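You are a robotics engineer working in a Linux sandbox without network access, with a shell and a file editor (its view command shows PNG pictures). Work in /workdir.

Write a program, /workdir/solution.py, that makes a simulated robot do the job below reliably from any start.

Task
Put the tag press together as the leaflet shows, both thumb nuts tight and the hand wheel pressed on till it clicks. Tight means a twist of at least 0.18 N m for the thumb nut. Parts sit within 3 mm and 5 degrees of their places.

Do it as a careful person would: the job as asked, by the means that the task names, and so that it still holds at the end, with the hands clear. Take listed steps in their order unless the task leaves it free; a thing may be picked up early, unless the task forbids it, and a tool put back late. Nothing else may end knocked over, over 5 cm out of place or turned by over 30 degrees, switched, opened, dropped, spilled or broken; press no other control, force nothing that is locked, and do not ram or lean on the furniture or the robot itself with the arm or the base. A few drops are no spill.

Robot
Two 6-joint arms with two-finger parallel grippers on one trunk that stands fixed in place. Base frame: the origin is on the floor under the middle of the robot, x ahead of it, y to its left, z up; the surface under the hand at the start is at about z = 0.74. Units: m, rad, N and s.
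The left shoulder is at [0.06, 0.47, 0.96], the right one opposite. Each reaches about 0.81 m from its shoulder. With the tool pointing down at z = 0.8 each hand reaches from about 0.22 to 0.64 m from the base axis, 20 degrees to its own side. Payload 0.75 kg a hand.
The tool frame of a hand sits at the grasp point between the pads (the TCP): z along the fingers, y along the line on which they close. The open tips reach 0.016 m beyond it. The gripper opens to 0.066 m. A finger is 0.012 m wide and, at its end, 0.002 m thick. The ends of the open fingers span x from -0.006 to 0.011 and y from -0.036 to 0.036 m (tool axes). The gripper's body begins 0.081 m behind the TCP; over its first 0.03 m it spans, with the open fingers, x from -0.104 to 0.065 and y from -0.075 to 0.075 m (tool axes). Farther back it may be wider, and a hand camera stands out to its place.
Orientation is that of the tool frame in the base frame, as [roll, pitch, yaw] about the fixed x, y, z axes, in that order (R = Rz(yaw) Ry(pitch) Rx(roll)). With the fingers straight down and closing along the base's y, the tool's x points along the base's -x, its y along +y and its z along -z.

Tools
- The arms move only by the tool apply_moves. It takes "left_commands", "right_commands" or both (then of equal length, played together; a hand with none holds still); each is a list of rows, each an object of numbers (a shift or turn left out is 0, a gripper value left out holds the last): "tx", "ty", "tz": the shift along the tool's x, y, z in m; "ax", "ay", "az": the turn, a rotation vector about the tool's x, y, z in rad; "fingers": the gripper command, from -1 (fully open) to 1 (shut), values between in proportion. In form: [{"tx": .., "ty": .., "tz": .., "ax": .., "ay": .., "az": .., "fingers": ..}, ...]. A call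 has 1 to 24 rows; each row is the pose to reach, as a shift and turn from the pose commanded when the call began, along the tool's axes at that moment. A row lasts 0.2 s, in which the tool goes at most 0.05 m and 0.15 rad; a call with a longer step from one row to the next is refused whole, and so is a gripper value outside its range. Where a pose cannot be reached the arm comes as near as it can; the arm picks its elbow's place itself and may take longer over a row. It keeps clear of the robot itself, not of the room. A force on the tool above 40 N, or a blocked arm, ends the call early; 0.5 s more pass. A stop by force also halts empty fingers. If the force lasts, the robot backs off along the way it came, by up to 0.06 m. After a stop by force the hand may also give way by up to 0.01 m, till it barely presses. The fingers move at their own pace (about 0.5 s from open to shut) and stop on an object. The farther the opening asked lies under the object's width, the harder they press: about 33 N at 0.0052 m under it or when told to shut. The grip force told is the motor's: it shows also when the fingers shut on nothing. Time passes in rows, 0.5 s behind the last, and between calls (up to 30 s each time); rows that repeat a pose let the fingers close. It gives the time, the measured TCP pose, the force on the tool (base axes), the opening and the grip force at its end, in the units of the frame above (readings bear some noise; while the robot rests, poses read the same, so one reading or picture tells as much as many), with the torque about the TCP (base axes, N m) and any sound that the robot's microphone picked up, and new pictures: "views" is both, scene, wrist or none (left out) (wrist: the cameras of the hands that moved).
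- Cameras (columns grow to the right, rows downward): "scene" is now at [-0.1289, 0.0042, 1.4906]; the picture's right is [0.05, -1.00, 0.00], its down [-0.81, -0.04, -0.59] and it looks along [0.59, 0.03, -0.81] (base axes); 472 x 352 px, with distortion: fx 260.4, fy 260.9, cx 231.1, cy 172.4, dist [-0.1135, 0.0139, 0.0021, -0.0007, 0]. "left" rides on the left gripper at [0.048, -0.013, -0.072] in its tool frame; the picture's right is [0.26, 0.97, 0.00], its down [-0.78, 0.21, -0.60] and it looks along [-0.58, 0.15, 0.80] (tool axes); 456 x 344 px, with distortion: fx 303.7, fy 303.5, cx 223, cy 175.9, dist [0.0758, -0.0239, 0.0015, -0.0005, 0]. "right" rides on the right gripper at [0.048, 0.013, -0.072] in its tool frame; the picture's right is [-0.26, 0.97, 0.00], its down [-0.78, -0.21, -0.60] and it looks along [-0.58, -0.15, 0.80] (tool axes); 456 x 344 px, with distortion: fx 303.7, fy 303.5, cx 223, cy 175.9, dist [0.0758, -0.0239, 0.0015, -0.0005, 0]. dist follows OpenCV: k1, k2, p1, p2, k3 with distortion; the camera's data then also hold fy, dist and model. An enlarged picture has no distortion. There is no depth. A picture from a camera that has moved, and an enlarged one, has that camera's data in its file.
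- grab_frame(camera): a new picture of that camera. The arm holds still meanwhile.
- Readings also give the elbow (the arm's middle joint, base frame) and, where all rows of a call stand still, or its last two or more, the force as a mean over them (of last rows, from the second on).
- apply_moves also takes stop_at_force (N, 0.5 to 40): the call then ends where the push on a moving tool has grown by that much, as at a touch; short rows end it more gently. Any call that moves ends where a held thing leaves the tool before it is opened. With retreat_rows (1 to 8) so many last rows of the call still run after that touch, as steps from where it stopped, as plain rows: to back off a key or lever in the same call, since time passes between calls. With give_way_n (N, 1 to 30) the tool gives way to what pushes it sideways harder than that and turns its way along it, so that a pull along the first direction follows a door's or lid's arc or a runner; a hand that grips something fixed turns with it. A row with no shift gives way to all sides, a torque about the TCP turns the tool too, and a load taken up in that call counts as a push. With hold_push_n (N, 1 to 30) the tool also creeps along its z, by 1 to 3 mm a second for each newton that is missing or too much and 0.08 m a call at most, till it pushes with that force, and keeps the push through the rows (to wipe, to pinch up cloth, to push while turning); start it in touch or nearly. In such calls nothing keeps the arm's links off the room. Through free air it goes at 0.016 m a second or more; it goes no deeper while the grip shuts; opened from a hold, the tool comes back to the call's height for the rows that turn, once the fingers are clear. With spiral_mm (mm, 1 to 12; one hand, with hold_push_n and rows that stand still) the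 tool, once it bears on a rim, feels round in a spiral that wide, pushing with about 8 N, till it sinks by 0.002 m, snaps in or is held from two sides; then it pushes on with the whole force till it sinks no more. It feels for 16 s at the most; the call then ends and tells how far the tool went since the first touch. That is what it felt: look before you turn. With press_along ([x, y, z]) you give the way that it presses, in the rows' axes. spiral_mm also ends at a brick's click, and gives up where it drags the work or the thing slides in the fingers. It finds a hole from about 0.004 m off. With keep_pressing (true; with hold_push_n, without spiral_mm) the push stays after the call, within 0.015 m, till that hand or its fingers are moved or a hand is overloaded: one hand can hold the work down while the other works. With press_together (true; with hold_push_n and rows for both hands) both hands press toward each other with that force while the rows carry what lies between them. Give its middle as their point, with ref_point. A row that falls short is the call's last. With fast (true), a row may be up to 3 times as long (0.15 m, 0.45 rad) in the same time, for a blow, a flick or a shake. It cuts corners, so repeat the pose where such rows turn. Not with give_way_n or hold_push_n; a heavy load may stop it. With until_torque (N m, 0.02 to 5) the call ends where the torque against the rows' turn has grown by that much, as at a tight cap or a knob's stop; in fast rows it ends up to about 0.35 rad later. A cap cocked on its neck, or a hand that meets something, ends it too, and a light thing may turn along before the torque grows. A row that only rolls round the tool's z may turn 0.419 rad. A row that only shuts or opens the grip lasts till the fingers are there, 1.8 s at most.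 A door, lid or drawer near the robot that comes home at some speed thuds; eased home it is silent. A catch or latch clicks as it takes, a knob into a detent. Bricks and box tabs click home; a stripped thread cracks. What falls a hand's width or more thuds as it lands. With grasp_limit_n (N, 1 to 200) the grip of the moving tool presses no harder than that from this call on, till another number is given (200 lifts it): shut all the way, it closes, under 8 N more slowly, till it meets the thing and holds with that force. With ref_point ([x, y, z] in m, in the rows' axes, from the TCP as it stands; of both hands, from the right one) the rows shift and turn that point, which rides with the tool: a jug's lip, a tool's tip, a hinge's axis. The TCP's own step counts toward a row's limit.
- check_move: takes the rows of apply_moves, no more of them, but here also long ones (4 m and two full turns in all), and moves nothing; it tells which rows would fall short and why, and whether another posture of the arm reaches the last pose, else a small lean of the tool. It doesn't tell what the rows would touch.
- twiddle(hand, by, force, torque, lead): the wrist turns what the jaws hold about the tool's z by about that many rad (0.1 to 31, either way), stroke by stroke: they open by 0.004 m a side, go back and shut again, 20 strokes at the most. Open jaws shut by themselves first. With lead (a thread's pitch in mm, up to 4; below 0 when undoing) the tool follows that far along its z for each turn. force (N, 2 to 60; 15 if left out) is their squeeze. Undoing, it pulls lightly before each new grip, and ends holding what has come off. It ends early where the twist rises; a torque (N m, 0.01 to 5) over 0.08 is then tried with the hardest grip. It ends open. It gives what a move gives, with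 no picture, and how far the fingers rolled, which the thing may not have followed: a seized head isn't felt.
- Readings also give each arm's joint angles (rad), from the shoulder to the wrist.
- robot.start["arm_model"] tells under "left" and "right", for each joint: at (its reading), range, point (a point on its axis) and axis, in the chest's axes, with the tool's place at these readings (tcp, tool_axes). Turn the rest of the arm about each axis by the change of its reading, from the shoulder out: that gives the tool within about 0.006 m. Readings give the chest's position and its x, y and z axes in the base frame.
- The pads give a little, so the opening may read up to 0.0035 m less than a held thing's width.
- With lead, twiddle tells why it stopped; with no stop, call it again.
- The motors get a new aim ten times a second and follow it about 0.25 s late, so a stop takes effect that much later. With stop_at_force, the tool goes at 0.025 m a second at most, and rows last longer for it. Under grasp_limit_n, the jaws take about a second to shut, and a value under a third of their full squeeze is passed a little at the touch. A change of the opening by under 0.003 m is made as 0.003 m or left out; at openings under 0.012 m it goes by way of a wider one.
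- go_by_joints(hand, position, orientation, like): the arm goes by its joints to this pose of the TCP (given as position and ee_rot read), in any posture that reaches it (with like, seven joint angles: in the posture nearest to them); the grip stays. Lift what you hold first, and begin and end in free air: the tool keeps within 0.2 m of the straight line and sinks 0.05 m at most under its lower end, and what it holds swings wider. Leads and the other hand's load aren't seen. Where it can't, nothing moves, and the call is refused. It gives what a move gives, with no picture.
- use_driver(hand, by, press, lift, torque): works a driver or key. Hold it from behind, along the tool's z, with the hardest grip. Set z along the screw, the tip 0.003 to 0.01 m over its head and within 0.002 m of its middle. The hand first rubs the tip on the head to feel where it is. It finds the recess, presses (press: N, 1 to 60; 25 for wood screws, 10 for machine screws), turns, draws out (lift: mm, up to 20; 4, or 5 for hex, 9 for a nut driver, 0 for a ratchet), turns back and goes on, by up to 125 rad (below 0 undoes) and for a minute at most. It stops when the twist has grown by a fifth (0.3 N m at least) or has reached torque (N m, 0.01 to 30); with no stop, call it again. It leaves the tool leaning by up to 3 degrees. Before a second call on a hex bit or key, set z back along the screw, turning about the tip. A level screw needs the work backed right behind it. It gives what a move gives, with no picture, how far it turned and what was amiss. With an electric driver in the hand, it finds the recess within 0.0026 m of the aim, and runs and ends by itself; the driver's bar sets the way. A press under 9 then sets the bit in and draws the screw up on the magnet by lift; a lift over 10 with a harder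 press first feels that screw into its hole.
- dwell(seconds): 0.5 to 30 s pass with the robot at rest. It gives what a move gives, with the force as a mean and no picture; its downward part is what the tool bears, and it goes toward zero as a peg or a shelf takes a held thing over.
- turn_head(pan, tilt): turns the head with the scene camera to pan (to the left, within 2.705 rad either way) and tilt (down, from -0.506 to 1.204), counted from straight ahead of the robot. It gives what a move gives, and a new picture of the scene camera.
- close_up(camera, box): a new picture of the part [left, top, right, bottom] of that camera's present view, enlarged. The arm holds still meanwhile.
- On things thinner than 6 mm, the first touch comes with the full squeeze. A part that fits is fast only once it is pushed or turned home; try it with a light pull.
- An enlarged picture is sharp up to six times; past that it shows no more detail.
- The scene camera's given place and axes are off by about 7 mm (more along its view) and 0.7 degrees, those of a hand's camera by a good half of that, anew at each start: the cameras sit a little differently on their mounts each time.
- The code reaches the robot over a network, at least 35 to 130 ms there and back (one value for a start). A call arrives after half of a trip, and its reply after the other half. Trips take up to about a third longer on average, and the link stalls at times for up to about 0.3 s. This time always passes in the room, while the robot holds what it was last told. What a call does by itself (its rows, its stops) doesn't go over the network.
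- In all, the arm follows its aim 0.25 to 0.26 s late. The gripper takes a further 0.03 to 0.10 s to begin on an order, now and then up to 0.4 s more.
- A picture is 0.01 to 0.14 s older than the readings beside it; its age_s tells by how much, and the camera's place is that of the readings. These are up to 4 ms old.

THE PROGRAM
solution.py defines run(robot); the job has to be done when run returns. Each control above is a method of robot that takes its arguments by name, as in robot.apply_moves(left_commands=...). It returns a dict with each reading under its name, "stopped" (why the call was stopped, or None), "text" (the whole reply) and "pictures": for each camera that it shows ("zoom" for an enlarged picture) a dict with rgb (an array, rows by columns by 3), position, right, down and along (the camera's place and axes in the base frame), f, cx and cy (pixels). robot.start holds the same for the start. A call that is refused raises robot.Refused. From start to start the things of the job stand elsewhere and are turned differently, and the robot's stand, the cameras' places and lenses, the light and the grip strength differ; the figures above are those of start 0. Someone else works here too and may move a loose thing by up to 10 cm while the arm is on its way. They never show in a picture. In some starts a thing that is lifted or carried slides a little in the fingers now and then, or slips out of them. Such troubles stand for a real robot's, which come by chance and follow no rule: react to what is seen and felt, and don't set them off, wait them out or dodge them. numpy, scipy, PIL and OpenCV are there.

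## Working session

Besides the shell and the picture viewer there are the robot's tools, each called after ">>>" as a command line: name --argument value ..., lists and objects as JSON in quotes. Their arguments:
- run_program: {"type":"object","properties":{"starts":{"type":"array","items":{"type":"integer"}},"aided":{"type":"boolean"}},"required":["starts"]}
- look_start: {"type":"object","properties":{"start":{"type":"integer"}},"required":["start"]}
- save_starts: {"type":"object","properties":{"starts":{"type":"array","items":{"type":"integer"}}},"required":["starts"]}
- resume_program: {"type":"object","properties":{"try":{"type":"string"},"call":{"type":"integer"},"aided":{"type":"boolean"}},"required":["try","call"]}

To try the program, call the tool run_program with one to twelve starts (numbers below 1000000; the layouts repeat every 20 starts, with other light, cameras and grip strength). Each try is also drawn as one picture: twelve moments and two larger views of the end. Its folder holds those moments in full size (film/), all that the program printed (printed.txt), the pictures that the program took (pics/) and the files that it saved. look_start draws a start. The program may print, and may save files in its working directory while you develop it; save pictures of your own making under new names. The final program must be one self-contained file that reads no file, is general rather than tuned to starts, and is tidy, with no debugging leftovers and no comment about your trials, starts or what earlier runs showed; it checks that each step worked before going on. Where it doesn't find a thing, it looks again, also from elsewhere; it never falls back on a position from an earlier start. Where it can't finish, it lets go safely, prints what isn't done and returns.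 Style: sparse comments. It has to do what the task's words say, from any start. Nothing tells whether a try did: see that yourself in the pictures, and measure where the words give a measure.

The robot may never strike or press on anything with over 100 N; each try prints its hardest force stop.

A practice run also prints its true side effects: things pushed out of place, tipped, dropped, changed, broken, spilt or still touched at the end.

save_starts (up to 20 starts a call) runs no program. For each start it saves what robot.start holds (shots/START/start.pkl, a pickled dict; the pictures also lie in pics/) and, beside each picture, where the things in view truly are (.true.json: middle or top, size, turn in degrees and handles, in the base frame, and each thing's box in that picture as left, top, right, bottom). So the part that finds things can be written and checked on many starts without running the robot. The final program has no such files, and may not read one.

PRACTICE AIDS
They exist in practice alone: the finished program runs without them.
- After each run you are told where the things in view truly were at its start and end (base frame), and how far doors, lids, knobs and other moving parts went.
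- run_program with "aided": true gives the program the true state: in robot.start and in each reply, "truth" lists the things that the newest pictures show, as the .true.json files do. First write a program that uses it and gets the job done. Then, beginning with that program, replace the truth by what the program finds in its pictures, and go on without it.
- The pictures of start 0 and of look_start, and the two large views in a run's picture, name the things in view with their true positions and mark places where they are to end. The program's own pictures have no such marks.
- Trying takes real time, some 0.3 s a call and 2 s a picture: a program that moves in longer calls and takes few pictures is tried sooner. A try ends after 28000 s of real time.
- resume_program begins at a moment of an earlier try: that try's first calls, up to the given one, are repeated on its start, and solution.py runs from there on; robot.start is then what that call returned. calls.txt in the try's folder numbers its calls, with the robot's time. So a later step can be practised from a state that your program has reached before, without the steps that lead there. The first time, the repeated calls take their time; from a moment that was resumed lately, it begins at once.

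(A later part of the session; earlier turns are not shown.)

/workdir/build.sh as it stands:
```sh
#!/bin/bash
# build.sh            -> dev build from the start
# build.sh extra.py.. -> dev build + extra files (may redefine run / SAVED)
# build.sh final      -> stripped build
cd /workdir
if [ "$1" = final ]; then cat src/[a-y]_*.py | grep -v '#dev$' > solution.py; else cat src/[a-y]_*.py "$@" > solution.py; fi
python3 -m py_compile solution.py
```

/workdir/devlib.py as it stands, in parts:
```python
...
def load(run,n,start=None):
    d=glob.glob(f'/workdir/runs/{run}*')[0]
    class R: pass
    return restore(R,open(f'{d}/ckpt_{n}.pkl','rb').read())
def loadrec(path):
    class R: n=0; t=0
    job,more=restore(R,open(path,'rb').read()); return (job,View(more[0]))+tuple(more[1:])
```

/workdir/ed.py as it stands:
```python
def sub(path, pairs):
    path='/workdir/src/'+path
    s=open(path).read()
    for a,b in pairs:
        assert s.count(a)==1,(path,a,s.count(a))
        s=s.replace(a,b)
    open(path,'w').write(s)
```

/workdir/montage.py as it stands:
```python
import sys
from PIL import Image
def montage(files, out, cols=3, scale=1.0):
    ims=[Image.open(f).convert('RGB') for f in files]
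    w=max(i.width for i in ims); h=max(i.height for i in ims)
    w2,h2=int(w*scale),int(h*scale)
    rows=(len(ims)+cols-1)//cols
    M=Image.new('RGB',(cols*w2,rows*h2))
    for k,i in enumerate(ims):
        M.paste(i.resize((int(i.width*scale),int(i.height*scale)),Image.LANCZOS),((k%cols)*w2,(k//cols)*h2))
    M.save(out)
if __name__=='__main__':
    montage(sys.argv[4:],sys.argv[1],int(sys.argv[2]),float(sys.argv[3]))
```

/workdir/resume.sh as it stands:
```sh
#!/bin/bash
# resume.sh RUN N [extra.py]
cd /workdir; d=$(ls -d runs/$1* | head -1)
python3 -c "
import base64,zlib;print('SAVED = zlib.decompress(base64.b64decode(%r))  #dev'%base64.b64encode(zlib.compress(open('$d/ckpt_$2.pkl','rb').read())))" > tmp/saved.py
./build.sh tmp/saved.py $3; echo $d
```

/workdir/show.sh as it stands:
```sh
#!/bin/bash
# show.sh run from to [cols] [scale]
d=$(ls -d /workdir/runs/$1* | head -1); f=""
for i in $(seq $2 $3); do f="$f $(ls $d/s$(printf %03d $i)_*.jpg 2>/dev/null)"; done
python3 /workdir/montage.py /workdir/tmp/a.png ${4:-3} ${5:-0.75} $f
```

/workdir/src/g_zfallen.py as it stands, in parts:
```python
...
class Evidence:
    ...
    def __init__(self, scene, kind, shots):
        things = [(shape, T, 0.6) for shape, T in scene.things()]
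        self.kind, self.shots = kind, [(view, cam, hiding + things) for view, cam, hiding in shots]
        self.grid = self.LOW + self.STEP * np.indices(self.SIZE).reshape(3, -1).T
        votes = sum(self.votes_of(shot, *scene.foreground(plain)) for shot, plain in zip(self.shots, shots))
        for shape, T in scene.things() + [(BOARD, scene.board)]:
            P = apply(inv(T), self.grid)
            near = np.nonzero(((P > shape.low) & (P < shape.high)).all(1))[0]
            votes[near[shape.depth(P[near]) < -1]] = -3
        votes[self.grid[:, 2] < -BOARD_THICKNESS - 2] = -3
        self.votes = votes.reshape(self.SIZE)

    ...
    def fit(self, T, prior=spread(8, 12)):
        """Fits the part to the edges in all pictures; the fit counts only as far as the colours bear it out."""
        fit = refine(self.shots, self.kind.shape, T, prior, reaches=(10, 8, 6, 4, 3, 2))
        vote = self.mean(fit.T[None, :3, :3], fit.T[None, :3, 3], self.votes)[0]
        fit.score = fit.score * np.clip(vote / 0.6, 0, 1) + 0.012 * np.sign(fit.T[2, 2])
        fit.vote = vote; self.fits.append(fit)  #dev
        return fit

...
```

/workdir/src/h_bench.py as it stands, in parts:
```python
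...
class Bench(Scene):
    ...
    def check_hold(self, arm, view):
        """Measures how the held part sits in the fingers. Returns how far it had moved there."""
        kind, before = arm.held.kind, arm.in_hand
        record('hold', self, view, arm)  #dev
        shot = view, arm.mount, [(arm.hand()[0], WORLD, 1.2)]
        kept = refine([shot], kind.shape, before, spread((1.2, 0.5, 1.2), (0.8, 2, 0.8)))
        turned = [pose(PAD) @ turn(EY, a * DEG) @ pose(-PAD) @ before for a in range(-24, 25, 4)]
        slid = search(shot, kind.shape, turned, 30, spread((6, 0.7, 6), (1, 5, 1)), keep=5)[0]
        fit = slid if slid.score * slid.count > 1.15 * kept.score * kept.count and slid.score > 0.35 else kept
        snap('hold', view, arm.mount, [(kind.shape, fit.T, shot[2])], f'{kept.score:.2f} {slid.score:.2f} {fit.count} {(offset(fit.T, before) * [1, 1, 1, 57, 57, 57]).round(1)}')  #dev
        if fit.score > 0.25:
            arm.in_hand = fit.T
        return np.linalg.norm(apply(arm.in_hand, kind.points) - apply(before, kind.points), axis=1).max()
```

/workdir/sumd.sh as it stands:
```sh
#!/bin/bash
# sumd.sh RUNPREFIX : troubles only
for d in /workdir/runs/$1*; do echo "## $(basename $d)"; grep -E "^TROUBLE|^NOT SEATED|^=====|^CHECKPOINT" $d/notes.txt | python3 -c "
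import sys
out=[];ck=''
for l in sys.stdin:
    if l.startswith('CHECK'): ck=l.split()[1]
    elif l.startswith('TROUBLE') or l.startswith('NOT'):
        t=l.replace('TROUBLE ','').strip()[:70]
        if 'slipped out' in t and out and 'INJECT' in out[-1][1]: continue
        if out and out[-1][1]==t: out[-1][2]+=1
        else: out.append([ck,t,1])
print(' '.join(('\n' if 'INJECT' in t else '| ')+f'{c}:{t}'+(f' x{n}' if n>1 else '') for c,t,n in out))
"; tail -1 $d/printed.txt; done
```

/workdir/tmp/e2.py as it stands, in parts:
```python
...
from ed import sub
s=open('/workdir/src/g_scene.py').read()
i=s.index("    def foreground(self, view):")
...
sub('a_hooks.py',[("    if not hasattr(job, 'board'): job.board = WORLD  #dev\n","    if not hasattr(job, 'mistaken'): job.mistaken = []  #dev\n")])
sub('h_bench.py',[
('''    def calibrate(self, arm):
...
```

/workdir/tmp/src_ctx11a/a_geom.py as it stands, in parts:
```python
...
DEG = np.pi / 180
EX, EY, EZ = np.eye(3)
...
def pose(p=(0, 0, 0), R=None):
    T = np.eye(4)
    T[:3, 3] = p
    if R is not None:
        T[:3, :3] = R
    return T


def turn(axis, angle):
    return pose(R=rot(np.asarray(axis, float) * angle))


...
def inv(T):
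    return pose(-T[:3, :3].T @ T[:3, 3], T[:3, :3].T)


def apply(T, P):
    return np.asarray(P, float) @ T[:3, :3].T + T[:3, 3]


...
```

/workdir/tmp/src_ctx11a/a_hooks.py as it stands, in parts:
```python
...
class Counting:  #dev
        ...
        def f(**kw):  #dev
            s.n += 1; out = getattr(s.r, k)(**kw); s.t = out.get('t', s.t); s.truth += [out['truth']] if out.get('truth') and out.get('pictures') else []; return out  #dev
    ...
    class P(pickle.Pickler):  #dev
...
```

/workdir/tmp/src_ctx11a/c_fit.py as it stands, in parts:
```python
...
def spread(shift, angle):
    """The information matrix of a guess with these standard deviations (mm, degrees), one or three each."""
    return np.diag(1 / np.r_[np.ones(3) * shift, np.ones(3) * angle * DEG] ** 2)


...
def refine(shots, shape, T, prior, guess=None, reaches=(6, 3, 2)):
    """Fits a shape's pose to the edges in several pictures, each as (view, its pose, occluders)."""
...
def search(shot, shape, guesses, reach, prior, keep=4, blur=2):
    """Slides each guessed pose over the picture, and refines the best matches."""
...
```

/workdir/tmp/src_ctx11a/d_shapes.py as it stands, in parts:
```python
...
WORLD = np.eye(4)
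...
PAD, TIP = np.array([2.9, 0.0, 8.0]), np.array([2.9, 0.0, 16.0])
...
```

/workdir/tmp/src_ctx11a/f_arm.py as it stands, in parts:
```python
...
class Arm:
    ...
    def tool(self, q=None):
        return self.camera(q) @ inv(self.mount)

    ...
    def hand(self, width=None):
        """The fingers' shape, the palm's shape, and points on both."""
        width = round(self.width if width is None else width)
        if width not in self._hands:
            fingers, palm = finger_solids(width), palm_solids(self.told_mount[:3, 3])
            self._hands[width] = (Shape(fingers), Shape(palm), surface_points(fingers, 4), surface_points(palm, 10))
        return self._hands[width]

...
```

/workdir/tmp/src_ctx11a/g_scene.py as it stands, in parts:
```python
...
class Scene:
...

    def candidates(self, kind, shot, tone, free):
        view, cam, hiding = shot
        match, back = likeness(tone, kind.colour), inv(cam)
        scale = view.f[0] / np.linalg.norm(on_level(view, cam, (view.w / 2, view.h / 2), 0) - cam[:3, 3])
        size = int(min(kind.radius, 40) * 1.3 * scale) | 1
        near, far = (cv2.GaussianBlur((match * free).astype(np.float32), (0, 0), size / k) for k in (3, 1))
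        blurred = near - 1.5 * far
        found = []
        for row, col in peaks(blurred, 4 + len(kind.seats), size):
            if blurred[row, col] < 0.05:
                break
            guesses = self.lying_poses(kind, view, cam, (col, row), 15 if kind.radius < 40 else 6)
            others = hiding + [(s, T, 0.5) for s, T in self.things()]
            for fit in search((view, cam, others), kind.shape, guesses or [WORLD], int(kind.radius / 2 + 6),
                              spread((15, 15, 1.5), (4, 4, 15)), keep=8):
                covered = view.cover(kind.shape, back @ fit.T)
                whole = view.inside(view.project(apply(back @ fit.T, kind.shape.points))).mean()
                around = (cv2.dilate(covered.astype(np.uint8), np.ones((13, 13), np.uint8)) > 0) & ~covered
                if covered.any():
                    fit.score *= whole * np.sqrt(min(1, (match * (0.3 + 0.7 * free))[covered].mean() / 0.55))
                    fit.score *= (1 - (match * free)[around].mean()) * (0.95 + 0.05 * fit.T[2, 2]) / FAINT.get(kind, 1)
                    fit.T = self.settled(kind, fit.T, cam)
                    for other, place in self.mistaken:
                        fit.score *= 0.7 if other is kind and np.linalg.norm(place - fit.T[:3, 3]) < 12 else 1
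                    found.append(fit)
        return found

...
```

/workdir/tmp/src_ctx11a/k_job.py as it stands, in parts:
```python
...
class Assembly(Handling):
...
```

>>> resume_program --try "050_start44" --call 503 --aided true

```text
start 44: the program ran to its end; ended at 1104 s after 64 calls; force stops 0; side effects: none; picture: runs/051_start44/film.png
truly, at the start (base frame, m): forked bearing middle [0.349, 0.288, 0.772], turned 71.0 degrees; brass pressure block middle [0.522, -0.224, 0.755], turned -96.0 degrees; forked bearing middle [0.349, 0.131, 0.772], turned 94.0 degrees; brass pressure block middle [0.399, -0.225, 0.755], turned 161.0 degrees; black roller middle [0.415, 0.215, 0.76], turned 0.0 degrees; steel roller middle [0.475, 0.204, 0.76], turned 1.0 degrees; press bed plate middle [0.54, 0.222, 0.76], turned 0.0 degrees; press bridge middle [0.538, -0.12, 0.76], turned -90.0 degrees; thumb nut middle [0.464, -0.16, 0.754], turned -47.0 degrees; thumb nut middle [0.385, -0.132, 0.754], turned -127.0 degrees; hand wheel middle [0.315, 0.033, 0.76], turned 44.0 degrees; tag press frame middle [0.45, 0.04, 0.807], turned -90.0 degrees; tag press board middle [0.44, 0.04, 0.748], turned -90.0 degrees
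truly, at the end (base frame, m): forked bearing middle [0.45, -0.003, 0.796], turned -90.0 degrees; brass pressure block middle [0.45, 0.084, 0.835], turned 90.0 degrees; forked bearing middle [0.45, 0.084, 0.796], turned -90.0 degrees; brass pressure block middle [0.45, -0.003, 0.835], turned -90.0 degrees; black roller middle [0.45, 0.04, 0.785], turned -180.0 degrees; steel roller middle [0.45, 0.031, 0.821], turned 0.0 degrees; press bed plate middle [0.448, 0.041, 0.803], turned 90.0 degrees; press bridge middle [0.45, 0.04, 0.85], turned -90.0 degrees; thumb nut middle [0.464, -0.16, 0.754], turned -47.0 degrees; thumb nut middle [0.385, -0.132, 0.754], turned -127.0 degrees; hand wheel middle [0.315, 0.033, 0.76], turned 44.0 degrees; tea towel middle [0.643, 0.477, 0.762], its own corners [[0.779, 0.491, 0.741], [0.659, 0.539, 0.741], [0.516, 0.393, 0.741], [0.623, 0.53, 0.77]], 20% lying open
The press is assembled.
```

```bash
cd /workdir; grep -v "^travel\|feed" runs/051_start44/notes.txt | cut -c1-200 | head -50; cat > exp/nothing.py <<'E'
Assembly.PATIENCE = 4
E
./resume.sh 050_start54 482 exp/nothing.py
```

```text
track 0.57 1252 [ 0.19  0.45  0.   -0.    0.   -0.12]
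survey bridge 0.66 141 [ 102.07   14.36   15.39   -3.28 -176.01  -18.01] taken
survey bridge 0.52 103 [ 49.67   3.66  65.17   0.89  -2.03 167.41] 
survey hand wheel 0.72 489 [-134.76   -6.66   21.69   -0.06   -0.28    4.32] taken
survey thumb nut 0.74 178 [ -64.49 -171.51    7.68    0.45   -0.35   27.38] taken
survey thumb nut 0.70 180 [  14.9  -199.54    7.17    0.38    0.39   -2.34] taken
survey thumb nut 0.17 82 [-99.89  -3.    14.07  73.92 -68.96 -63.13] 
  [s000_survey] 
  [s001_survey] 
  [s002_survey] 
  [s003_sight] 0.36 1288 [-0.1 -0.3  0.5 -0.3 -0.  -0.2]
  [s004_sight] 0.34 1209 [-0.4 -0.7 -1.1 -0.3 -0.  -0.1]
  [s005_sight] 0.39 1215 [-0.5  0.2 -0.6  0.2  0.1 -0. ]
  [s006_sight] 0.28 1033 [-0.3 -0.2  0.9  0.  -0.  -0. ]
  [s007_sight] 0.38 1272 [-0.   0.2  0.   0.1 -0.  -0.1]
  [s008_sight] 0.37 1229 [ 0.1  1.1 -0.2  0.2  0.1 -0.1]
  [s009_sight] 0.39 1292 [ 0.8  0.1  0.2 -0.  -0.5 -0. ]
  [s010_sight] 0.29 830 [-0.4 -0.1  0.7 -0.2  0.1  0. ]
fallen bridge 0.61 2260 0.96 [  1.73  -0.2  115.93   6.47 -18.   176.77]
fallen bridge 0.61 2260 0.97 [  1.73  -0.2  115.93  11.62   4.18  -2.21]
fallen bridge 0.61 2260 0.96 [  1.73  -0.2  115.93   6.46 -18.   176.77]
  [s011_fallen] 
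  [s012_fallen] 
  [s013_fallen] 
  [s014_fallen] 
  [s015_fallen] 
survey hand wheel 0.73 487 [-134.86   -6.66   21.88    0.     -0.87    2.92] taken
survey thumb nut 0.74 178 [ -63.99 -171.69    6.93    0.05   -0.42   26.66] taken
survey thumb nut 0.69 182 [  14.58 -199.57    7.5    -0.05    0.38    0.  ] taken
survey thumb nut 0.18 123 [-163.64    2.24    7.99   52.02  -88.09  -92.39] 
  [s016_survey] 
  [s017_survey] 
  [s018_survey] 
CHECKPOINT 533 t 1042.50 cpu 23.20 15:56:53
===== a bridge is not in its place
PLAN bridge left 2.93 1 seat [  0.   0. 104.] grip [   0.      6.01    8.02  113.44 -113.44   25.15] tool [   2.55    4.06  124.97  116.84 -119.44    9.13]
track 0.57 1253 [ 0.11  0.45  0.   -0.    0.   -0.13]
  [s019_sight] 0.57 347 [ 0.2 -0.   0.1 -0.2  0.1 -0. ]
  locate 0.75 166 other 0.70 167 True
  ways [(np.float64(0.75), np.float64(1.0)), (np.float64(0.634), np.float64(-1.0))]
  [s020_locate] 0.75 166 [ 0.2  0.1 -0.3 -1.1  0.6  0.3]
  [s021_locate] 0.79 135 [ 0.1 -0.2  0.4  0.3 -0.6 -0. ]
  approach [ 0.54 -1.68 -0.74  0.1   0.34 -0.2 ] [ 2.26 -1.16  3.18]
GRASP bridge miss [ 0.54 -1.68 -0.74  0.1   0.34 -0.2 ] after [ 0.29 -1.33 -0.15  0.04  0.23 -0.21] width 55.60 56 33.30
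  LIFT [ 0.  0.  0.  0.  0. 22.] [-1.14  1.23 16.12] [ 0.58 -0.93 -6.63]
  [s022_hold] 0.58 0.73 127 [-0.2  0.2 -0.2 -3.5 -3.7 -0.3]
sight_near 125.26 [ 2.62 24.67 -5.88  0.    0.    0.  ]
  [s023_sight] 0.57 184 [-0.5  0.1  0.6 -0.1  0.   0.3]
  [s024_hold] 0.75 0.75 123 [-0.4 -0.1  1.1  1.1 -0.1  0.1]
  [s025_hold] 0.68 0.68 123 [ 0.   0.  -0.1 -0.   0.  -0.1]
runs/050_start54
```

>>> resume_program --try "050_start54" --call 482 --aided true

```text
start 54: the program ran to its end; ended at 1065 s after 85 calls; force stops 0; side effects: none; picture: runs/052_start54/film.png
truly, at the start (base frame, m): forked bearing middle [0.362, 0.072, 0.772], turned -58.0 degrees; brass pressure block middle [0.296, -0.224, 0.755], turned 107.0 degrees; forked bearing middle [0.345, 0.125, 0.772], turned -90.0 degrees; brass pressure block middle [0.466, -0.182, 0.755], turned 114.0 degrees; black roller middle [0.415, 0.115, 0.76], turned 0.0 degrees; steel roller middle [0.475, 0.104, 0.76], turned 1.0 degrees; press bed plate middle [0.54, 0.122, 0.76], turned 0.0 degrees; press bridge middle [0.538, -0.22, 0.76], turned -90.0 degrees; thumb nut middle [0.343, -0.308, 0.754], turned -168.0 degrees; thumb nut middle [0.312, -0.122, 0.754], turned -89.0 degrees; hand wheel middle [0.411, -0.311, 0.76], turned 6.0 degrees; tag press frame middle [0.45, -0.06, 0.807], turned -90.0 degrees; tag press board middle [0.44, -0.06, 0.748], turned -90.0 degrees; tag press leaflet middle [0.713, -0.071, 0.873], turned -94.0 degrees
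truly, at the end (base frame, m): forked bearing middle [0.451, -0.103, 0.796], turned -90.0 degrees; forked bearing middle [0.451, -0.017, 0.796], turned 90.0 degrees; brass pressure block middle [0.451, -0.017, 0.835], turned 90.0 degrees; black roller middle [0.452, -0.059, 0.785], turned 0.0 degrees; steel roller middle [0.451, -0.069, 0.821], turned 180.0 degrees; press bed plate middle [0.449, -0.06, 0.803], turned 90.0 degrees; press bridge middle [0.451, -0.06, 0.85], turned -89.0 degrees; thumb nut middle [0.431, -0.017, 0.869], turned 59.0 degrees; thumb nut middle [0.471, -0.103, 0.869], turned -91.0 degrees; hand wheel middle [0.451, -0.137, 0.821], turned 0.0 degrees; tea towel middle [0.643, 0.377, 0.762], its own corners [[0.779, 0.391, 0.741], [0.659, 0.439, 0.741], [0.516, 0.293, 0.741], [0.623, 0.43, 0.77]], 20% lying open
The press is assembled.
```

```bash
cd /workdir; grep "LIFT\|TROUBLE\|PLAN\|said\|height 200\|fallen hand" runs/052_start54/notes.txt | cut -c1-200 | head; awk '/^CHECKPOINT 57 /{f=1} f{print; n++} /^TROUBLE/{if(f)exit}' runs/050_start48/notes.txt | grep -v "feed\|travel" | cut -c1-150 | head -80
```

```text
fallen hand wheel 0.54 2287 1.88 [ 21.   -83.06  23.13  44.03   0.73  10.91]
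fallen hand wheel 0.54 2287 1.86 [ 20.99 -83.06  23.15  39.5  -26.7   76.98]
fallen hand wheel 0.54 2289 1.96 [ 20.99 -83.06  23.14  34.26  32.2  -69.43]
PLAN hand wheel right 3.04 1 seat [  0. -86.  75.] grip [ -2.9   0.    8.  180.    0.    0. ] tool [  21.37  -90.68   26.9  -102.7   -96.58  -33.89]
  LIFT [ 0.  0.  8. 14.  0.  8. 14.  0. 22.] [11.9   0.97 17.56] [ 0.44  0.9  -5.58]
travel right [   0.7  -127.58   82.95  -80.7    96.08   70.29] height 200
  said right ['heard: snap']
CHECKPOINT 57 t 108.80 cpu 27.17 14:32:30
===== a forked bearing is not in its place
PLAN forked bearing left 3.20 1 seat [  0. -43.  50.] grip [  8.53   0.    24.38 179.32   0.   -15.69] tool [-118.34   77.42   50.96  116.1   128.37  
track 0.60 1379 [-0.09 -0.1   0.   -0.    0.   -0.06]
  [s027_sight] 0.59 479 [-0.7  0.4  0.3 -0.2 -0.   0.3]
  locate 0.66 406 other 0.66 406 True
  lying 0.69 0.66 [ 0.12 -0.23 -0.35  0.07 -0.15  0.25]
  [s028_locate] 0.69 359 [ 1.3  0.3  0.2 -0.  -1.2 -1.2]
  [s029_sight] 0.52 398 [ 0.9 -1.7 -1.  -0.1 -0.2  0.2]
  lying 0.71 0.71 [ 0.03 -0.14 -0.24  0.04  0.01 -0.03]
  [s030_locate] 0.71 394 [-0.6  1.4  0.8  0.1  0.1 -0. ]
  approach [-2.48  0.43 -0.79 -0.13 -0.41  0.43] [-4.25  2.38  2.58]
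  approach [ 1.02 -1.48  0.35  0.13  0.2   0.14] [-0.6  -0.35  2.85]
GRASP forked bearing miss [ 1.02 -1.48  0.35  0.13  0.2   0.14] after [ 1.13 -1.36  0.34  0.22  0.14  0.03] width 19.20 20.40 33.40
  [s031_hold] 0.69 0.70 260 [ 0.1  0.4 -0.2 -1.5 -0.2  0.6]
sight_near 196.26 [23.8  -0.   -9.14  0.    0.    0.  ]
  [s032_sight] 0.60 542 [-0.6 -0.1  0.7 -0.  -0.  -0.3]
  [s033_hold] 0.73 0.73 261 [ 0.2  0.  -0.1 -0.1  0.1 -0.2]
  [s034_sight] 0.57 550 [-0.3 -0.2 -0.1 -0.2  0.   0.1]
  [s035_hold] 0.75 0.75 261 [-0.1  0.   0.  -0.  -0.1 -0. ]
  [s036_sight] 0.50 493 [ 0.1 -0.  -0.2 -0.1 -0.   0.1]
  held up 1 74.56 [ 0.62 -0.24] aimed [0. 0.]
  [s037_hold] 0.25 0.26 264 [ 1.7  0.3 -1.6 -0.6  1.2 -0.2]
  [s038_sight] 0.54 315 [-0.1  0.2 -0.1  0.2 -0.  -0.2]
  held up 2 2.03 [-2.31  0.58] aimed [-0.5   0.25]
  [s039_hold] 0.29 0.38 254 [-0.3 -0.4 -7.7  0.5  1.6 -0.5]
  [s040_sight] 0.56 292 [ 0.3 -0.3  0.  -0.1 -0.2  0.1]
  held up 3 9.72 [-3.25  0.16] aimed [0. 0.]
  [s041_hold] 0.29 0.33 271 [ 0.5  0.4 -0.8  0.3  0.2 -0.1]
  [s042_sight] 0.51 281 [ 0.4 -0.1 -0.2 -0.   0.1 -0.2]
  held up 4 10.68 [-3.67  0.15] aimed [0. 0.]
  held up 5 10.68 [-2.6  -0.65] aimed [0. 0.]
  held up 6 10.78 [-1.6  -1.83] aimed [0. 0.]
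  [s043_hold] 0.31 0.32 250 [-0.8 -0.6 -0.5 -0.6 -0.8  0. ]
  [s044_sight] 0.56 274 [ 1.4 -2.5  0.3  0.  -0.1  0.9]
  held up 7 11.15 [-2.51 -0.07] aimed [0. 0.]
  held up 8 10.95 [-2.01 -0.38] aimed [0. 0.]
  held up 9 10.77 [-1.51 -0.94] aimed [0. 0.]
  [s045_hold] 0.36 0.36 272 [ 0.6  0.3 -0.1  0.   1.8 -0.2]
  [s046_sight] 0.54 277 [ 1.4 -1.2 -0.4  0.   0.1  0.5]
  held up 10 10.84 [-2.88  0.09] aimed [0.25 0.  ]
track 0.55 1394 [ 3.28 -4.14  0.    0.    0.    1.05]
sight_near 196.26 [ 23.09  -0.6  -10.79   0.     0.     0.  ]
  [s047_sight] 0.57 579 [-2.5  2.7  0.5  0.   0.2 -0.8]
  [s048_hold] 0.38 0.35 251 [-2.3  0.   2.2 -0.1 -2.8 -0.3]
  [s049_sight] 0.54 486 [ 0.3  0.4 -0.1 -0.2 -0.  -0. ]
  held up 11 84.66 [ 1.62 -0.43] aimed [0. 0.]
  held up 12 8.71 [-1.9  0.6] aimed [0. 0.]
  [s050_hold] 0.31 0.35 266 [ 2.5  0.1 -1.8  0.2  1.4 -0.1]
  [s051_sight] 0.55 285 [-0.4  0.6 -0.2 -0.  -0.3 -0.2]
  held up 13 10.04 [-3.37  0.14] aimed [0. 0.]
  held up 14 10.02 [-2.67 -0.73] aimed [0. 0.]
  held up 15 17.49 [-0.35 -2.79] aimed [0. 0.]
  [s052_hold] 0.21 0.34 267 [-0.9 -0.5  0.7 -0.1  1.  -1.4]
  [s053_sight] 0.54 265 [ 2.3 -3.1  0.3  0.  -0.   1.2]
  held up 16 10.12 [-3.    0.48] aimed [0. 0.]
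  held up 17 9.65 [-2.22 -0.53] aimed [0. 0.]
  held up 18 9.81 [-1.9 -0.8] aimed [0. 0.]
  [s054_hold] 0.35 0.37 273 [-0.3 -0.2 -0.9  0.   0.1  0.1]
  [s055_sight] 0.54 270 [ 0.9 -0.8 -0.3  0.1  0.1  0.5]
  held up 19 10.88 [-2.64  0.04] aimed [0. 0.]
  held up 20 10.73 [-1.37 -1.18] aimed [0. 0.]
track 0.53 1471 [ 4.94 -6.19  0.   -0.    0.    1.92]
sight_near 196.26 [ 23.33  -0.66 -10.27   0.     0.     0.  ]
  [s056_sight] 0.59 592 [-2.7  2.7  0.5 -0.   0.1 -1.2]
  [s057_hold] 0.36 0.35 267 [-1.8  0.   0.2 -0.  -4.2 -0.2]
  [s058_sight] 0.58 556 [ 1.4  1.  -0.6 -0.1 -0.3 -0.1]
  held up 21 85.79 [-1.19 -0.97] aimed [0.25 0.  ]
  [s059_hold] 0.38 0.41 266 [-0.3  0.1  0.  -0.2 -0.6 -0.3]
  [s060_sight] 0.52 514 [-0.2 -0.1 -0.  -0.2 -0.  -0. ]
  held up 22 85.91 [-0.28 -2.69] aimed [0.25 0.25]
  held up 23 85.37 [-0.8  -0.57] aimed [0.25 0.25]
  held up 24 86.18 [-0.33 -1.42] aimed [0.5  0.25]
  [s061_hold] 0.36 0.39 252 [-0.2 -0.   0.7 -0.   0.8  0. ]
  [s062_sight] 0.52 509 [ 0.3 -0.  -0.  -0.  -0.1 -0.1]
  held up 25 85.44 [ 0.11 -2.66] aimed [0.5 0.5]
  held up 26 75.32 [0.27 0.37] aimed [0.5 0.5]
  held up 27 85.74 [-0.06 -1.61] aimed [-0.75  1.  ]
  [s063_hold] 0.37 0.48 253 [ 3.2 -0.7  7.9  0.9  4.3  0.2]
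  [s064_sight] 0.57 435 [ 0.1 -0.2  0.4 -0.1 -0.1 -0.1]
```

```bash
cd /workdir && ./show.sh 050_start48 35 40 3 0.75; grep -h "_hold\]" runs/04[89]_*/notes.txt | awk '{print int($2*10)/10}' | sort | uniq -c
```

```text
      1 0
      1 0.1
      9 0.2
     24 0.3
     46 0.4
    130 0.5
    244 0.6
    161 0.7
     75 0.8
      2 0.9
```

View /workdir/tmp/a.png

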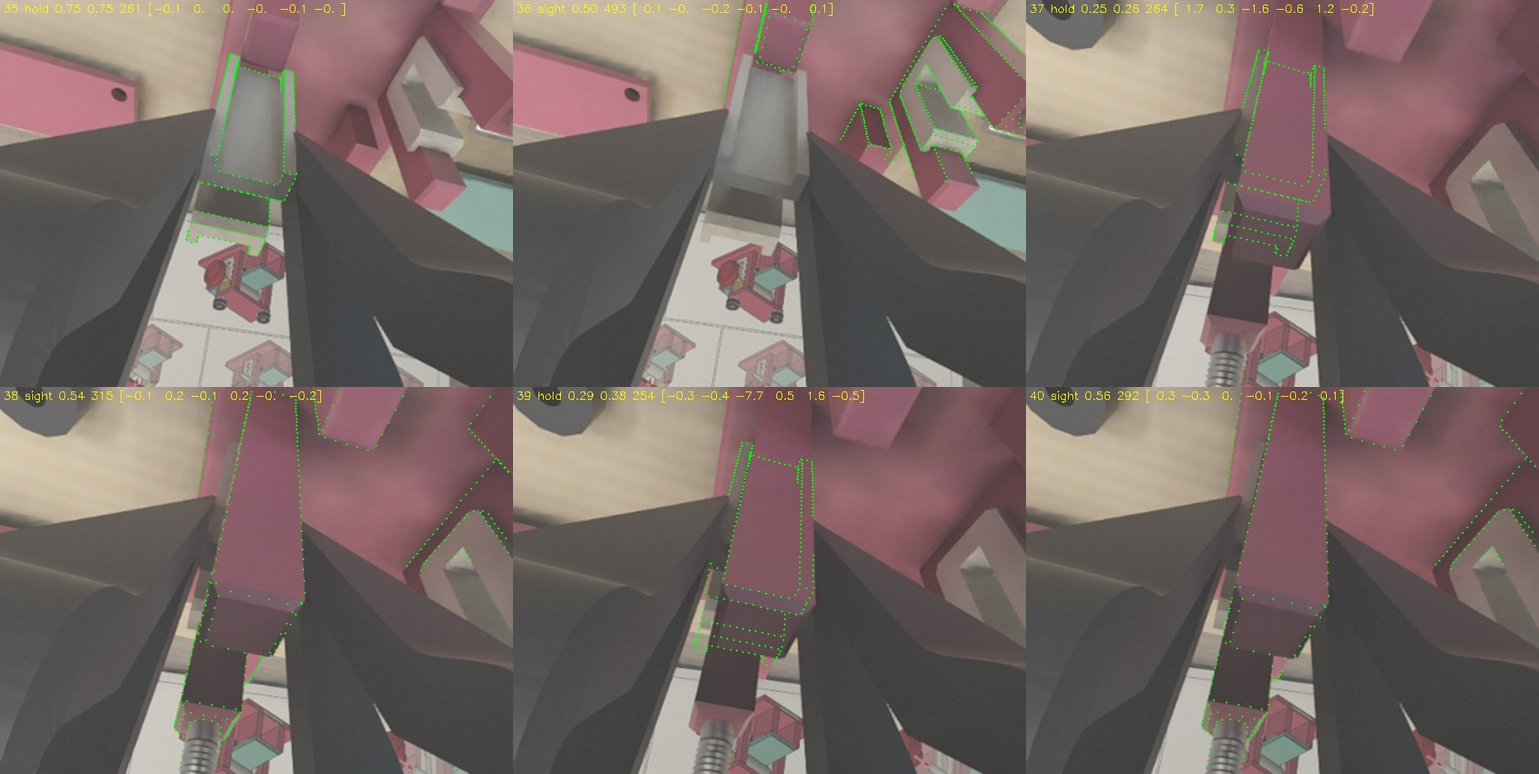

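```bash
cd /workdir && grep -n "def hides" -A22 src/a_geom.py; grep -n "def outline" -A26 src/b_view.py; cat > t_hold.py <<'E'
from devlib import *
import devlib
devlib.snap=lambda *a:None; devlib.note=lambda *a:None; devlib.record=lambda *a:None
def fits(job,arm,view,occ):
    kind,before=arm.held.kind,arm.in_hand
    shot = view, arm.mount, [(arm.hand()[0], WORLD, 1.2)]+occ
    kept = refine([shot], kind.shape, before, spread((1.2, 0.5, 1.2), (0.8, 2, 0.8)))
    turned = [pose(PAD) @ turn(EY, a * DEG) @ pose(-PAD) @ before for a in range(-24, 25, 4)]
    slid = search(shot, kind.shape, turned, 30, spread((6, 0.7, 6), (1, 5, 1)), keep=5)[0]
    mv=lambda f:np.linalg.norm(apply(f.T, kind.points) - apply(before, kind.points), axis=1).max()
    return [kept.score,kept.count,mv(kept),slid.score,slid.count,mv(slid)]
def one(f):
    job,view,arm=loadrec(f)
    T=arm.tool()@arm.in_hand
    if np.abs(T[:2,3]).max()>110: return None
    return f,arm.held.kind.name,T[:3,3],fits(job,arm,view,[]),fits(job,arm,view,[(job.press,inv(arm.tool()),0.3)])
if __name__=='__main__':
    from multiprocessing import Pool
    files=sorted(glob.glob('runs/04[89]_*/r*_hold.pkl')+glob.glob('runs/050_*/r*_hold.pkl'))
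    with Pool(2) as P: R=[r for r in P.map(one,files) if r]
    pickle.dump(R,open('tmp/hold.pkl','wb')); print(len(R))
E
time OMP_NUM_THREADS=1 timeout 570 python3 t_hold.py
```

```text
174:    def hides(self, eye, P, grow=-0.15):
175-        """Which points are hidden from the eye by this shape."""
176-        n = self.planes[:, :3].astype(np.float32)
177-        gap = (grow - self.planes[:, 3] - self.planes[:, :3] @ eye).astype(np.float32)
178-        rate = (P - eye).astype(np.float32) @ n.T
179-        rate[rate == 0] = 1e-9
180-        t = gap / rate
181-        enter = np.maximum.reduceat(np.where(rate < 0, t, 0), self.first, axis=1)
182-        leave = np.minimum.reduceat(np.where(rate > 0, t, 1), self.first, axis=1)
183-        return (np.maximum(enter, 0) < np.minimum(leave, 1)).any(axis=1)
184-
185-    def edges(self, eye):
186-        """The edge and outline samples that the shape itself doesn't hide from the eye."""
187-        rows = self.rows
188-        facing = [((eye - rows[:, :3]) * rows[:, k:k + 3]).sum(1) for k in (6, 9)]
189-        rows = rows[(rows[:, 12] == 0) | (facing[0] * facing[1] < 0)]
190-        P, D = [rows[:, :3]], [rows[:, 3:6]]
191-        for s in self.solids:
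192-            if s.round:
193-                a, b, (ra, rb) = s.round
194-                axis = unit(b - a)
195-                off = (eye - a) - axis * ((eye - a) @ axis)
196-                c = ra / (np.linalg.norm(off) + 1e-9)
59:    def outline(self, shape, T, others=()):
60-        """Visible edge samples of a shape at pose T: model points, pixels and unit normals."""
61-        P, D = shape.edges(inv(T)[:3, 3])
62-        C = apply(T, P)
63-        uv = self.project(C)
64-        keep = (C[:, 2] > 15) & self.inside(uv)
65-        for other, U, grow in others:
66-            if keep.any():
67-                back = inv(U)
68-                keep[keep] = ~other.hides(back[:3, 3], apply(back, C[keep]), grow)
69-        P, D, C, uv = P[keep], D[keep], C[keep], uv[keep]
70-        d = self.project(C + 0.5 * D @ T[:3, :3].T) - uv
71-        size = np.linalg.norm(d, axis=1)
72-        keep = size * C[:, 2] / self.f[0] > 0.15
73-        return P[keep], uv[keep], (d / (size[:, None] + 1e-9))[keep][:, ::-1] * [1, -1]
74-
75-    def find_edges(self, uv, normal, reach):
76-        """Offsets and strengths of the three strongest edges along each normal."""
77-        s = np.arange(-reach - 2, reach + 3)
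78-        line = uv[:, None] + normal[:, None] * s[None, :, None]
79-        side = (normal[:, ::-1] * [1, -1])[:, None]
80-        tone = sum(self.sample(self.tone, line + k * side) for k in (-1.5, 0, 1.5)) / 3
81-        g = np.linalg.norm(tone[:, 2:] - tone[:, :-2], axis=2) / 2
82-        a, b, c = g[:, :-2], g[:, 1:-1], g[:, 2:]
83-        peak = np.where((b >= a) & (b > c), b, 0)
84-        offset = s[2:-2] + 0.5 * (a - c) / np.minimum(a - 2 * b + c, -1e-9)
85-        best = np.argsort(-peak, axis=1)[:, :3]
621
real	1m12.900s
user	2m17.384s
sys	0m4.076s
```

```bash
cd /workdir && cat > /tmp/t3.py <<'E'
import pickle,numpy as np,collections
R=pickle.load(open('/workdir/tmp/hold.pkl','rb'))
def choose(x,new):
    ks,kc,km,ss,sc,sm=x
    slid=ss*sc>1.15*ks*kc and ss>0.35
    if new: slid=slid and ss>ks and sc>=45
    s,c,m=(ss,sc,sm) if slid else (ks,kc,km)
    ok=s>0.25 if not new else (s>0.3 and c>=30)
    return (m if ok else 0),slid,s,c
by=collections.defaultdict(list)
for f,k,p,a,b in R:
    by[k].append((b[0],b[1]))
    o,n=choose(a,0),choose(b,1)
    if max(o[0],n[0])>2.5 and abs(o[0]-n[0])>0.7 or n[0]>4 or n[3]<30: print(f[5:-9],k[:8],p.round(),'old',np.round(a,2).tolist(),'new',np.round(b,2).tolist(),f'{o[0]:.1f}>{n[0]:.1f}')
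for k,v in by.items(): print(k,len(v),np.percentile(np.array(v),[0,5,50],axis=0).round(2).T.tolist())
E
python3 /tmp/t3.py | sed 's/\.0,/,/g; s/, / /g'
```

```text
048_start43/r056 black ro [ -1.  -1. 116.] old [0.24 142 1.59 0.71 133 4.34] new [0.24 142 1.59 0.71 133 4.34] 4.3>4.3
048_start45/r050 bed plat [ -0.   1. 116.] old [0.36 232 2.61 0.61 234 12.4] new [0.36 232 2.61 0.61 234 12.4] 12.4>12.4
048_start45/r129 bridge [  0.   0. 133.] old [0.85 98 5.81 0.85 99 5.99] new [0.85 98 5.81 0.85 99 5.99] 5.8>5.8
048_start56/r057 black ro [ 1.  0. 38.] old [0.37 174 3.35 0.39 173 4.57] new [0.78 66 1.03 0.82 58 1.3] 3.3>1.0
048_start56/r077 steel ro [  0.   0. 112.] old [0.39 169 3.13 0.52 168 5.33] new [0.39 169 3.13 0.52 168 5.33] 5.3>5.3
048_start56/r081 steel ro [ 1. -1. 75.] old [0.44 169 1.68 0.5 167 2.7] new [0.44 159 2.19 0.5 168 2.53] 1.7>2.5
048_start57/r105 bed plat [31.  2. 71.] old [0.32 89 1.13 0.39 87 19.94] new [0.32 89 1.13 0.39 87 19.94] 19.9>19.9
048_start57/r107 bed plat [ -0.   0. 116.] old [0.36 87 1.07 0.6 87 6.31] new [0.36 87 1.07 0.6 87 6.31] 6.3>6.3
049_start44/r046 black ro [ 0.  0. 38.] old [0.37 170 3.37 0.37 170 3.98] new [0.6 85 0.48 0.6 61 2.9] 3.4>0.5
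049_start44/r055 bed plat [  0.  -0. 117.] old [0.43 222 3.86 0.56 232 5.93] new [0.43 222 3.86 0.56 232 5.93] 5.9>5.9
049_start44/r068 steel ro [ 1. -1. 84.] old [0.27 185 0.72 0.51 189 8.33] new [0.27 171 0.73 0.51 177 7.81] 8.3>7.8
049_start50/r025 forked b [ 0. 43. 51.] old [0.49 177 0.68 0.51 172 0.31] new [0.69 128 0.33 0.7 149 6.39] 0.7>6.4
049_start50/r080 steel ro [ -2.   2. 109.] old [0.34 148 2.63 0.66 156 14.58] new [0.34 148 2.63 0.66 156 14.58] 14.6>14.6
049_start51/r043 black ro [  0.  -1. 116.] old [0.27 141 1.99 0.64 128 9.9] new [0.27 141 1.99 0.64 128 9.9] 9.9>9.9
049_start52/r018 forked b [  0.  44. 137.] old [0.3 224 1.53 0.74 173 7.9] new [0.3 224 1.53 0.74 173 7.9] 7.9>7.9
049_start52/r043 black ro [  0.   0. 116.] old [0.29 167 2.02 0.68 158 4.02] new [0.29 167 2.02 0.68 158 4.02] 4.0>4.0
049_start54/r057 black ro [ 1.  0. 82.] old [0.3 145 1.92 0.61 149 7.64] new [0.3 145 1.92 0.61 149 7.64] 7.6>7.6
049_start54/r059 black ro [ 0. -0. 39.] old [0.29 158 1.81 0.3 158 2.11] new [0.63 10 1.45 0.56 17 12.32] 1.8>0.0
050_start41/r090 black ro [ 1.  1. 84.] old [0.31 174 3.1 0.61 177 6.32] new [0.3 168 2.63 0.6 172 6.32] 6.3>6.3
050_start48/r037 forked b [ -1. -43.  51.] old [0.25 264 3.08 0.26 251 11.57] new [0.81 42 0.16 0.81 42 0.17] 3.1>0.2
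050_start48/r039 forked b [ -2. -43.  52.] old [0.29 267 1.83 0.38 254 8.34] new [0.75 96 0.55 0.77 85 2.61] 8.3>0.6
050_start48/r043 forked b [ -1. -45.  61.] old [0.31 250 1.41 0.32 270 4.37] new [0.52 115 3.16 0.5 83 15.5] 1.4>3.2
050_start48/r048 forked b [ -0. -44. 137.] old [0.38 251 4.66 0.35 249 8.22] new [0.38 251 4.66 0.35 249 8.22] 4.7>4.7
050_start48/r050 forked b [ -1. -42.  59.] old [0.31 258 0.77 0.35 266 3.8] new [0.53 43 1.06 0.33 118 8.03] 3.8>1.1
050_start48/r063 forked b [  1. -44. 137.] old [0.37 252 0.49 0.48 253 10.32] new [0.37 252 0.49 0.48 253 10.32] 10.3>10.3
050_start50/r058 forked b [-0. 43. 49.] old [0.39 208 0.3 0.45 261 15.16] new [0.64 117 0.17 0.69 105 4.07] 15.2>0.2
050_start52/r061 forked b [ 0. 43. 50.] old [0.41 218 0.28 0.38 255 23.77] new [0.67 119 0.33 0.71 142 2.65] 0.3>2.7
050_start54/r041 forked b [  1.  43. 125.] old [0.58 149 0.36 0.62 160 4.26] new [0.58 149 0.36 0.62 160 4.26] 4.3>4.3
forked bearing 120 [[0.3 0.38 0.65] [42 86.2 150.5]]
black roller 43 [[0.24 0.29 0.67] [10 70.5 139.0]]
bed plate 54 [[0.11 0.2 0.67] [69 69.65 133.0]]
steel roller 90 [[0.27 0.41 0.56] [119 130 159.0]]
brass block 122 [[0.51 0.59 0.71] [54 86.05 119.0]]
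bridge 44 [[0.44 0.55 0.81] [63 68 106.5]]
thumb nut 111 [[0.51 0.57 0.67] [90 102.5 126.0]]
hand wheel 37 [[0.47 0.51 0.59] [384 389.6 422.0]]
```

```bash
cd /workdir && python3 - <<'E'
from ed import sub
sub('h_bench.py',[("""        shot = view, arm.mount, [(arm.hand()[0], WORLD, 1.2)]
""","""        shot = view, arm.mount, [(arm.hand()[0], WORLD, 1.2), (self.press, inv(arm.tool()), 0.3)]
"""),("""        fit = slid if slid.score * slid.count > 1.15 * kept.score * kept.count and slid.score > 0.35 else kept
""","""        plain = slid.score > max(0.42, kept.score + 0.05) and slid.count > 45
        fit = slid if plain and slid.score * slid.count > 1.15 * kept.score * kept.count else kept
"""),("""        if fit.score > 0.25:
            arm.in_hand = fit.T""","""        if fit.score > 0.25 and fit.count > 30:
            arm.in_hand = fit.T""")])
E
grep -h "_hold\]" runs/04[89]_*/notes.txt | awk '$2<0.25 && $3<0.42' ; ./sumd.sh 050_start52; ./sumd.sh 050_start48;  ./sumd.sh 049
```

```text
  [s020_hold] 0.24 0.30 256 [ 0.1  0.2 -0.  -0.8  0.3 -0.4]
## 050_start52

9:INJECT forked bearing at [-17.  46. 176.] 
262:INJECT bed plate at [ -1.   2. 111.] 
289:INJECT steel roller at [  7.  23. 148.] 
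416:INJECT bridge at [  1.  -0. 137.] 
442:INJECT thumb nut at [  3. -44. 157.] 
575:INJECT hand wheel at [  0. -85.  74.]
The press is assembled.
## 050_start48
| 57:the forked bearing does not go in 
335:INJECT black roller at [  0.  21. 155.] 
446:INJECT bed plate at [ 37.  64. 155.] 
591:INJECT brass block at [-36.  -4. 154.] 
715:INJECT bridge at [  9. -15. 170.] 
792:INJECT bridge at [-58. 103. 195.] 
977:INJECT hand wheel at [  1. -98.  73.] | 1032:the right arm was stopped: stopped in row 7 (right hand): the force on
The press is assembled.
## 049_start41

The press is assembled.
## 049_start44
| 615:the thumb nut is not where it was seen
The press is assembled.
## 049_start48

The press is assembled.
## 049_start49
| 665:the hand wheel is not where it was seen
The press is assembled.
## 049_start50
| 64:NOT SEATED
The press is assembled.
## 049_start51
| 288:the bridge slipped out of the fingers | 325:the bridge is not where it was seen | 337:the bridge lies where no hand gets at it | 349:the fingers missed the bridge | 375:the bridge lies where no hand gets at it | 387:the bridge had to be drawn clear first | 419:the bridge is not where it was seen x2 | 443:the fingers missed the bridge
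The press is assembled.
## 049_start52
| 666:the hand wheel is not where it was seen
The press is assembled.
## 049_start54
| 239:the brass block slipped out of the fingers | 356:the thumb nut is not where it was seen
The press is assembled.
```

```bash
cd /workdir && python3 - <<'E'
from ed import sub
sub('g_scene.py',[("""                    for other, place in self.mistaken:
                        fit.score *= 0.7 if other is kind and np.linalg.norm(place - fit.T[:3, 3]) < 12 else 1
""","""                    fit.score *= self.credit(kind, fit.T)
"""),("""    def candidates(self, kind, shot, tone, free):
""","""    def credit(self, kind, T):
        \"\"\"Less for each time that such a part seemed to lie there, and didn't.\"\"\"
        return 0.7 ** sum(other is kind and np.linalg.norm(place - T[:3, 3]) < 12 for other, place in self.mistaken)

    def candidates(self, kind, shot, tone, free):
""")])
sub('g_zfallen.py',[("""        self.kind, self.shots = kind, [(view, cam, hiding + things) for view, cam, hiding in shots]
""","""        self.scene, self.kind, self.shots = scene, kind, [(view, cam, hiding + things) for view, cam, hiding in shots]
"""),("""        fit.score = fit.score * np.clip(vote / 0.6, 0, 1) + 0.012 * np.sign(fit.T[2, 2])
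""","""        trust = np.clip(vote / 0.6, 0, 1) * min(fit.count / 500, 1) * self.scene.credit(self.kind, fit.T)
        fit.score = fit.score * trust + 0.012 * np.sign(fit.T[2, 2])
""")])
E
OMP_NUM_THREADS=1 python3 t_fall1.py 050_start54/q 050_start52/q2 && ./build.sh final && python3 lint.py && ./build.sh
```

```text
start54/q087_fallen.pkl brass block true [-52. -56.  21.] t0 [  16. -122.    9.] t0
     * s0.62 v2.59 n2205 d0 tilt1 [  16. -122.    9.]
     * s0.67 v1.62 n1394 d1 tilt1 [-53. -56.  21.]  17s
start54/q168_fallen.pkl hand wheel true [ 20. -78.  17.] t44
     * s0.54 v1.88 n2283 d1 tilt44 [ 20. -78.  17.]  5s
start54/q202_fallen.pkl hand wheel true [ -13. -118.   14.] t0
     * s0.56 v3.10 n3374 d1 tilt0 [ -12. -118.   13.]  9s
start52/q201_fallen.pkl thumb nut true [  81. -247.    8.] t0 [ -46. -161.    8.] t180
       s0.09 v0.34 n203 d149 tilt89 [-135. -139.  125.]
       s0.09 v0.34 n202 d144 tilt88 [-132. -140.  122.]  6s
unused ['_']
undefined []
local recognise {'free'}
2239 lines
```

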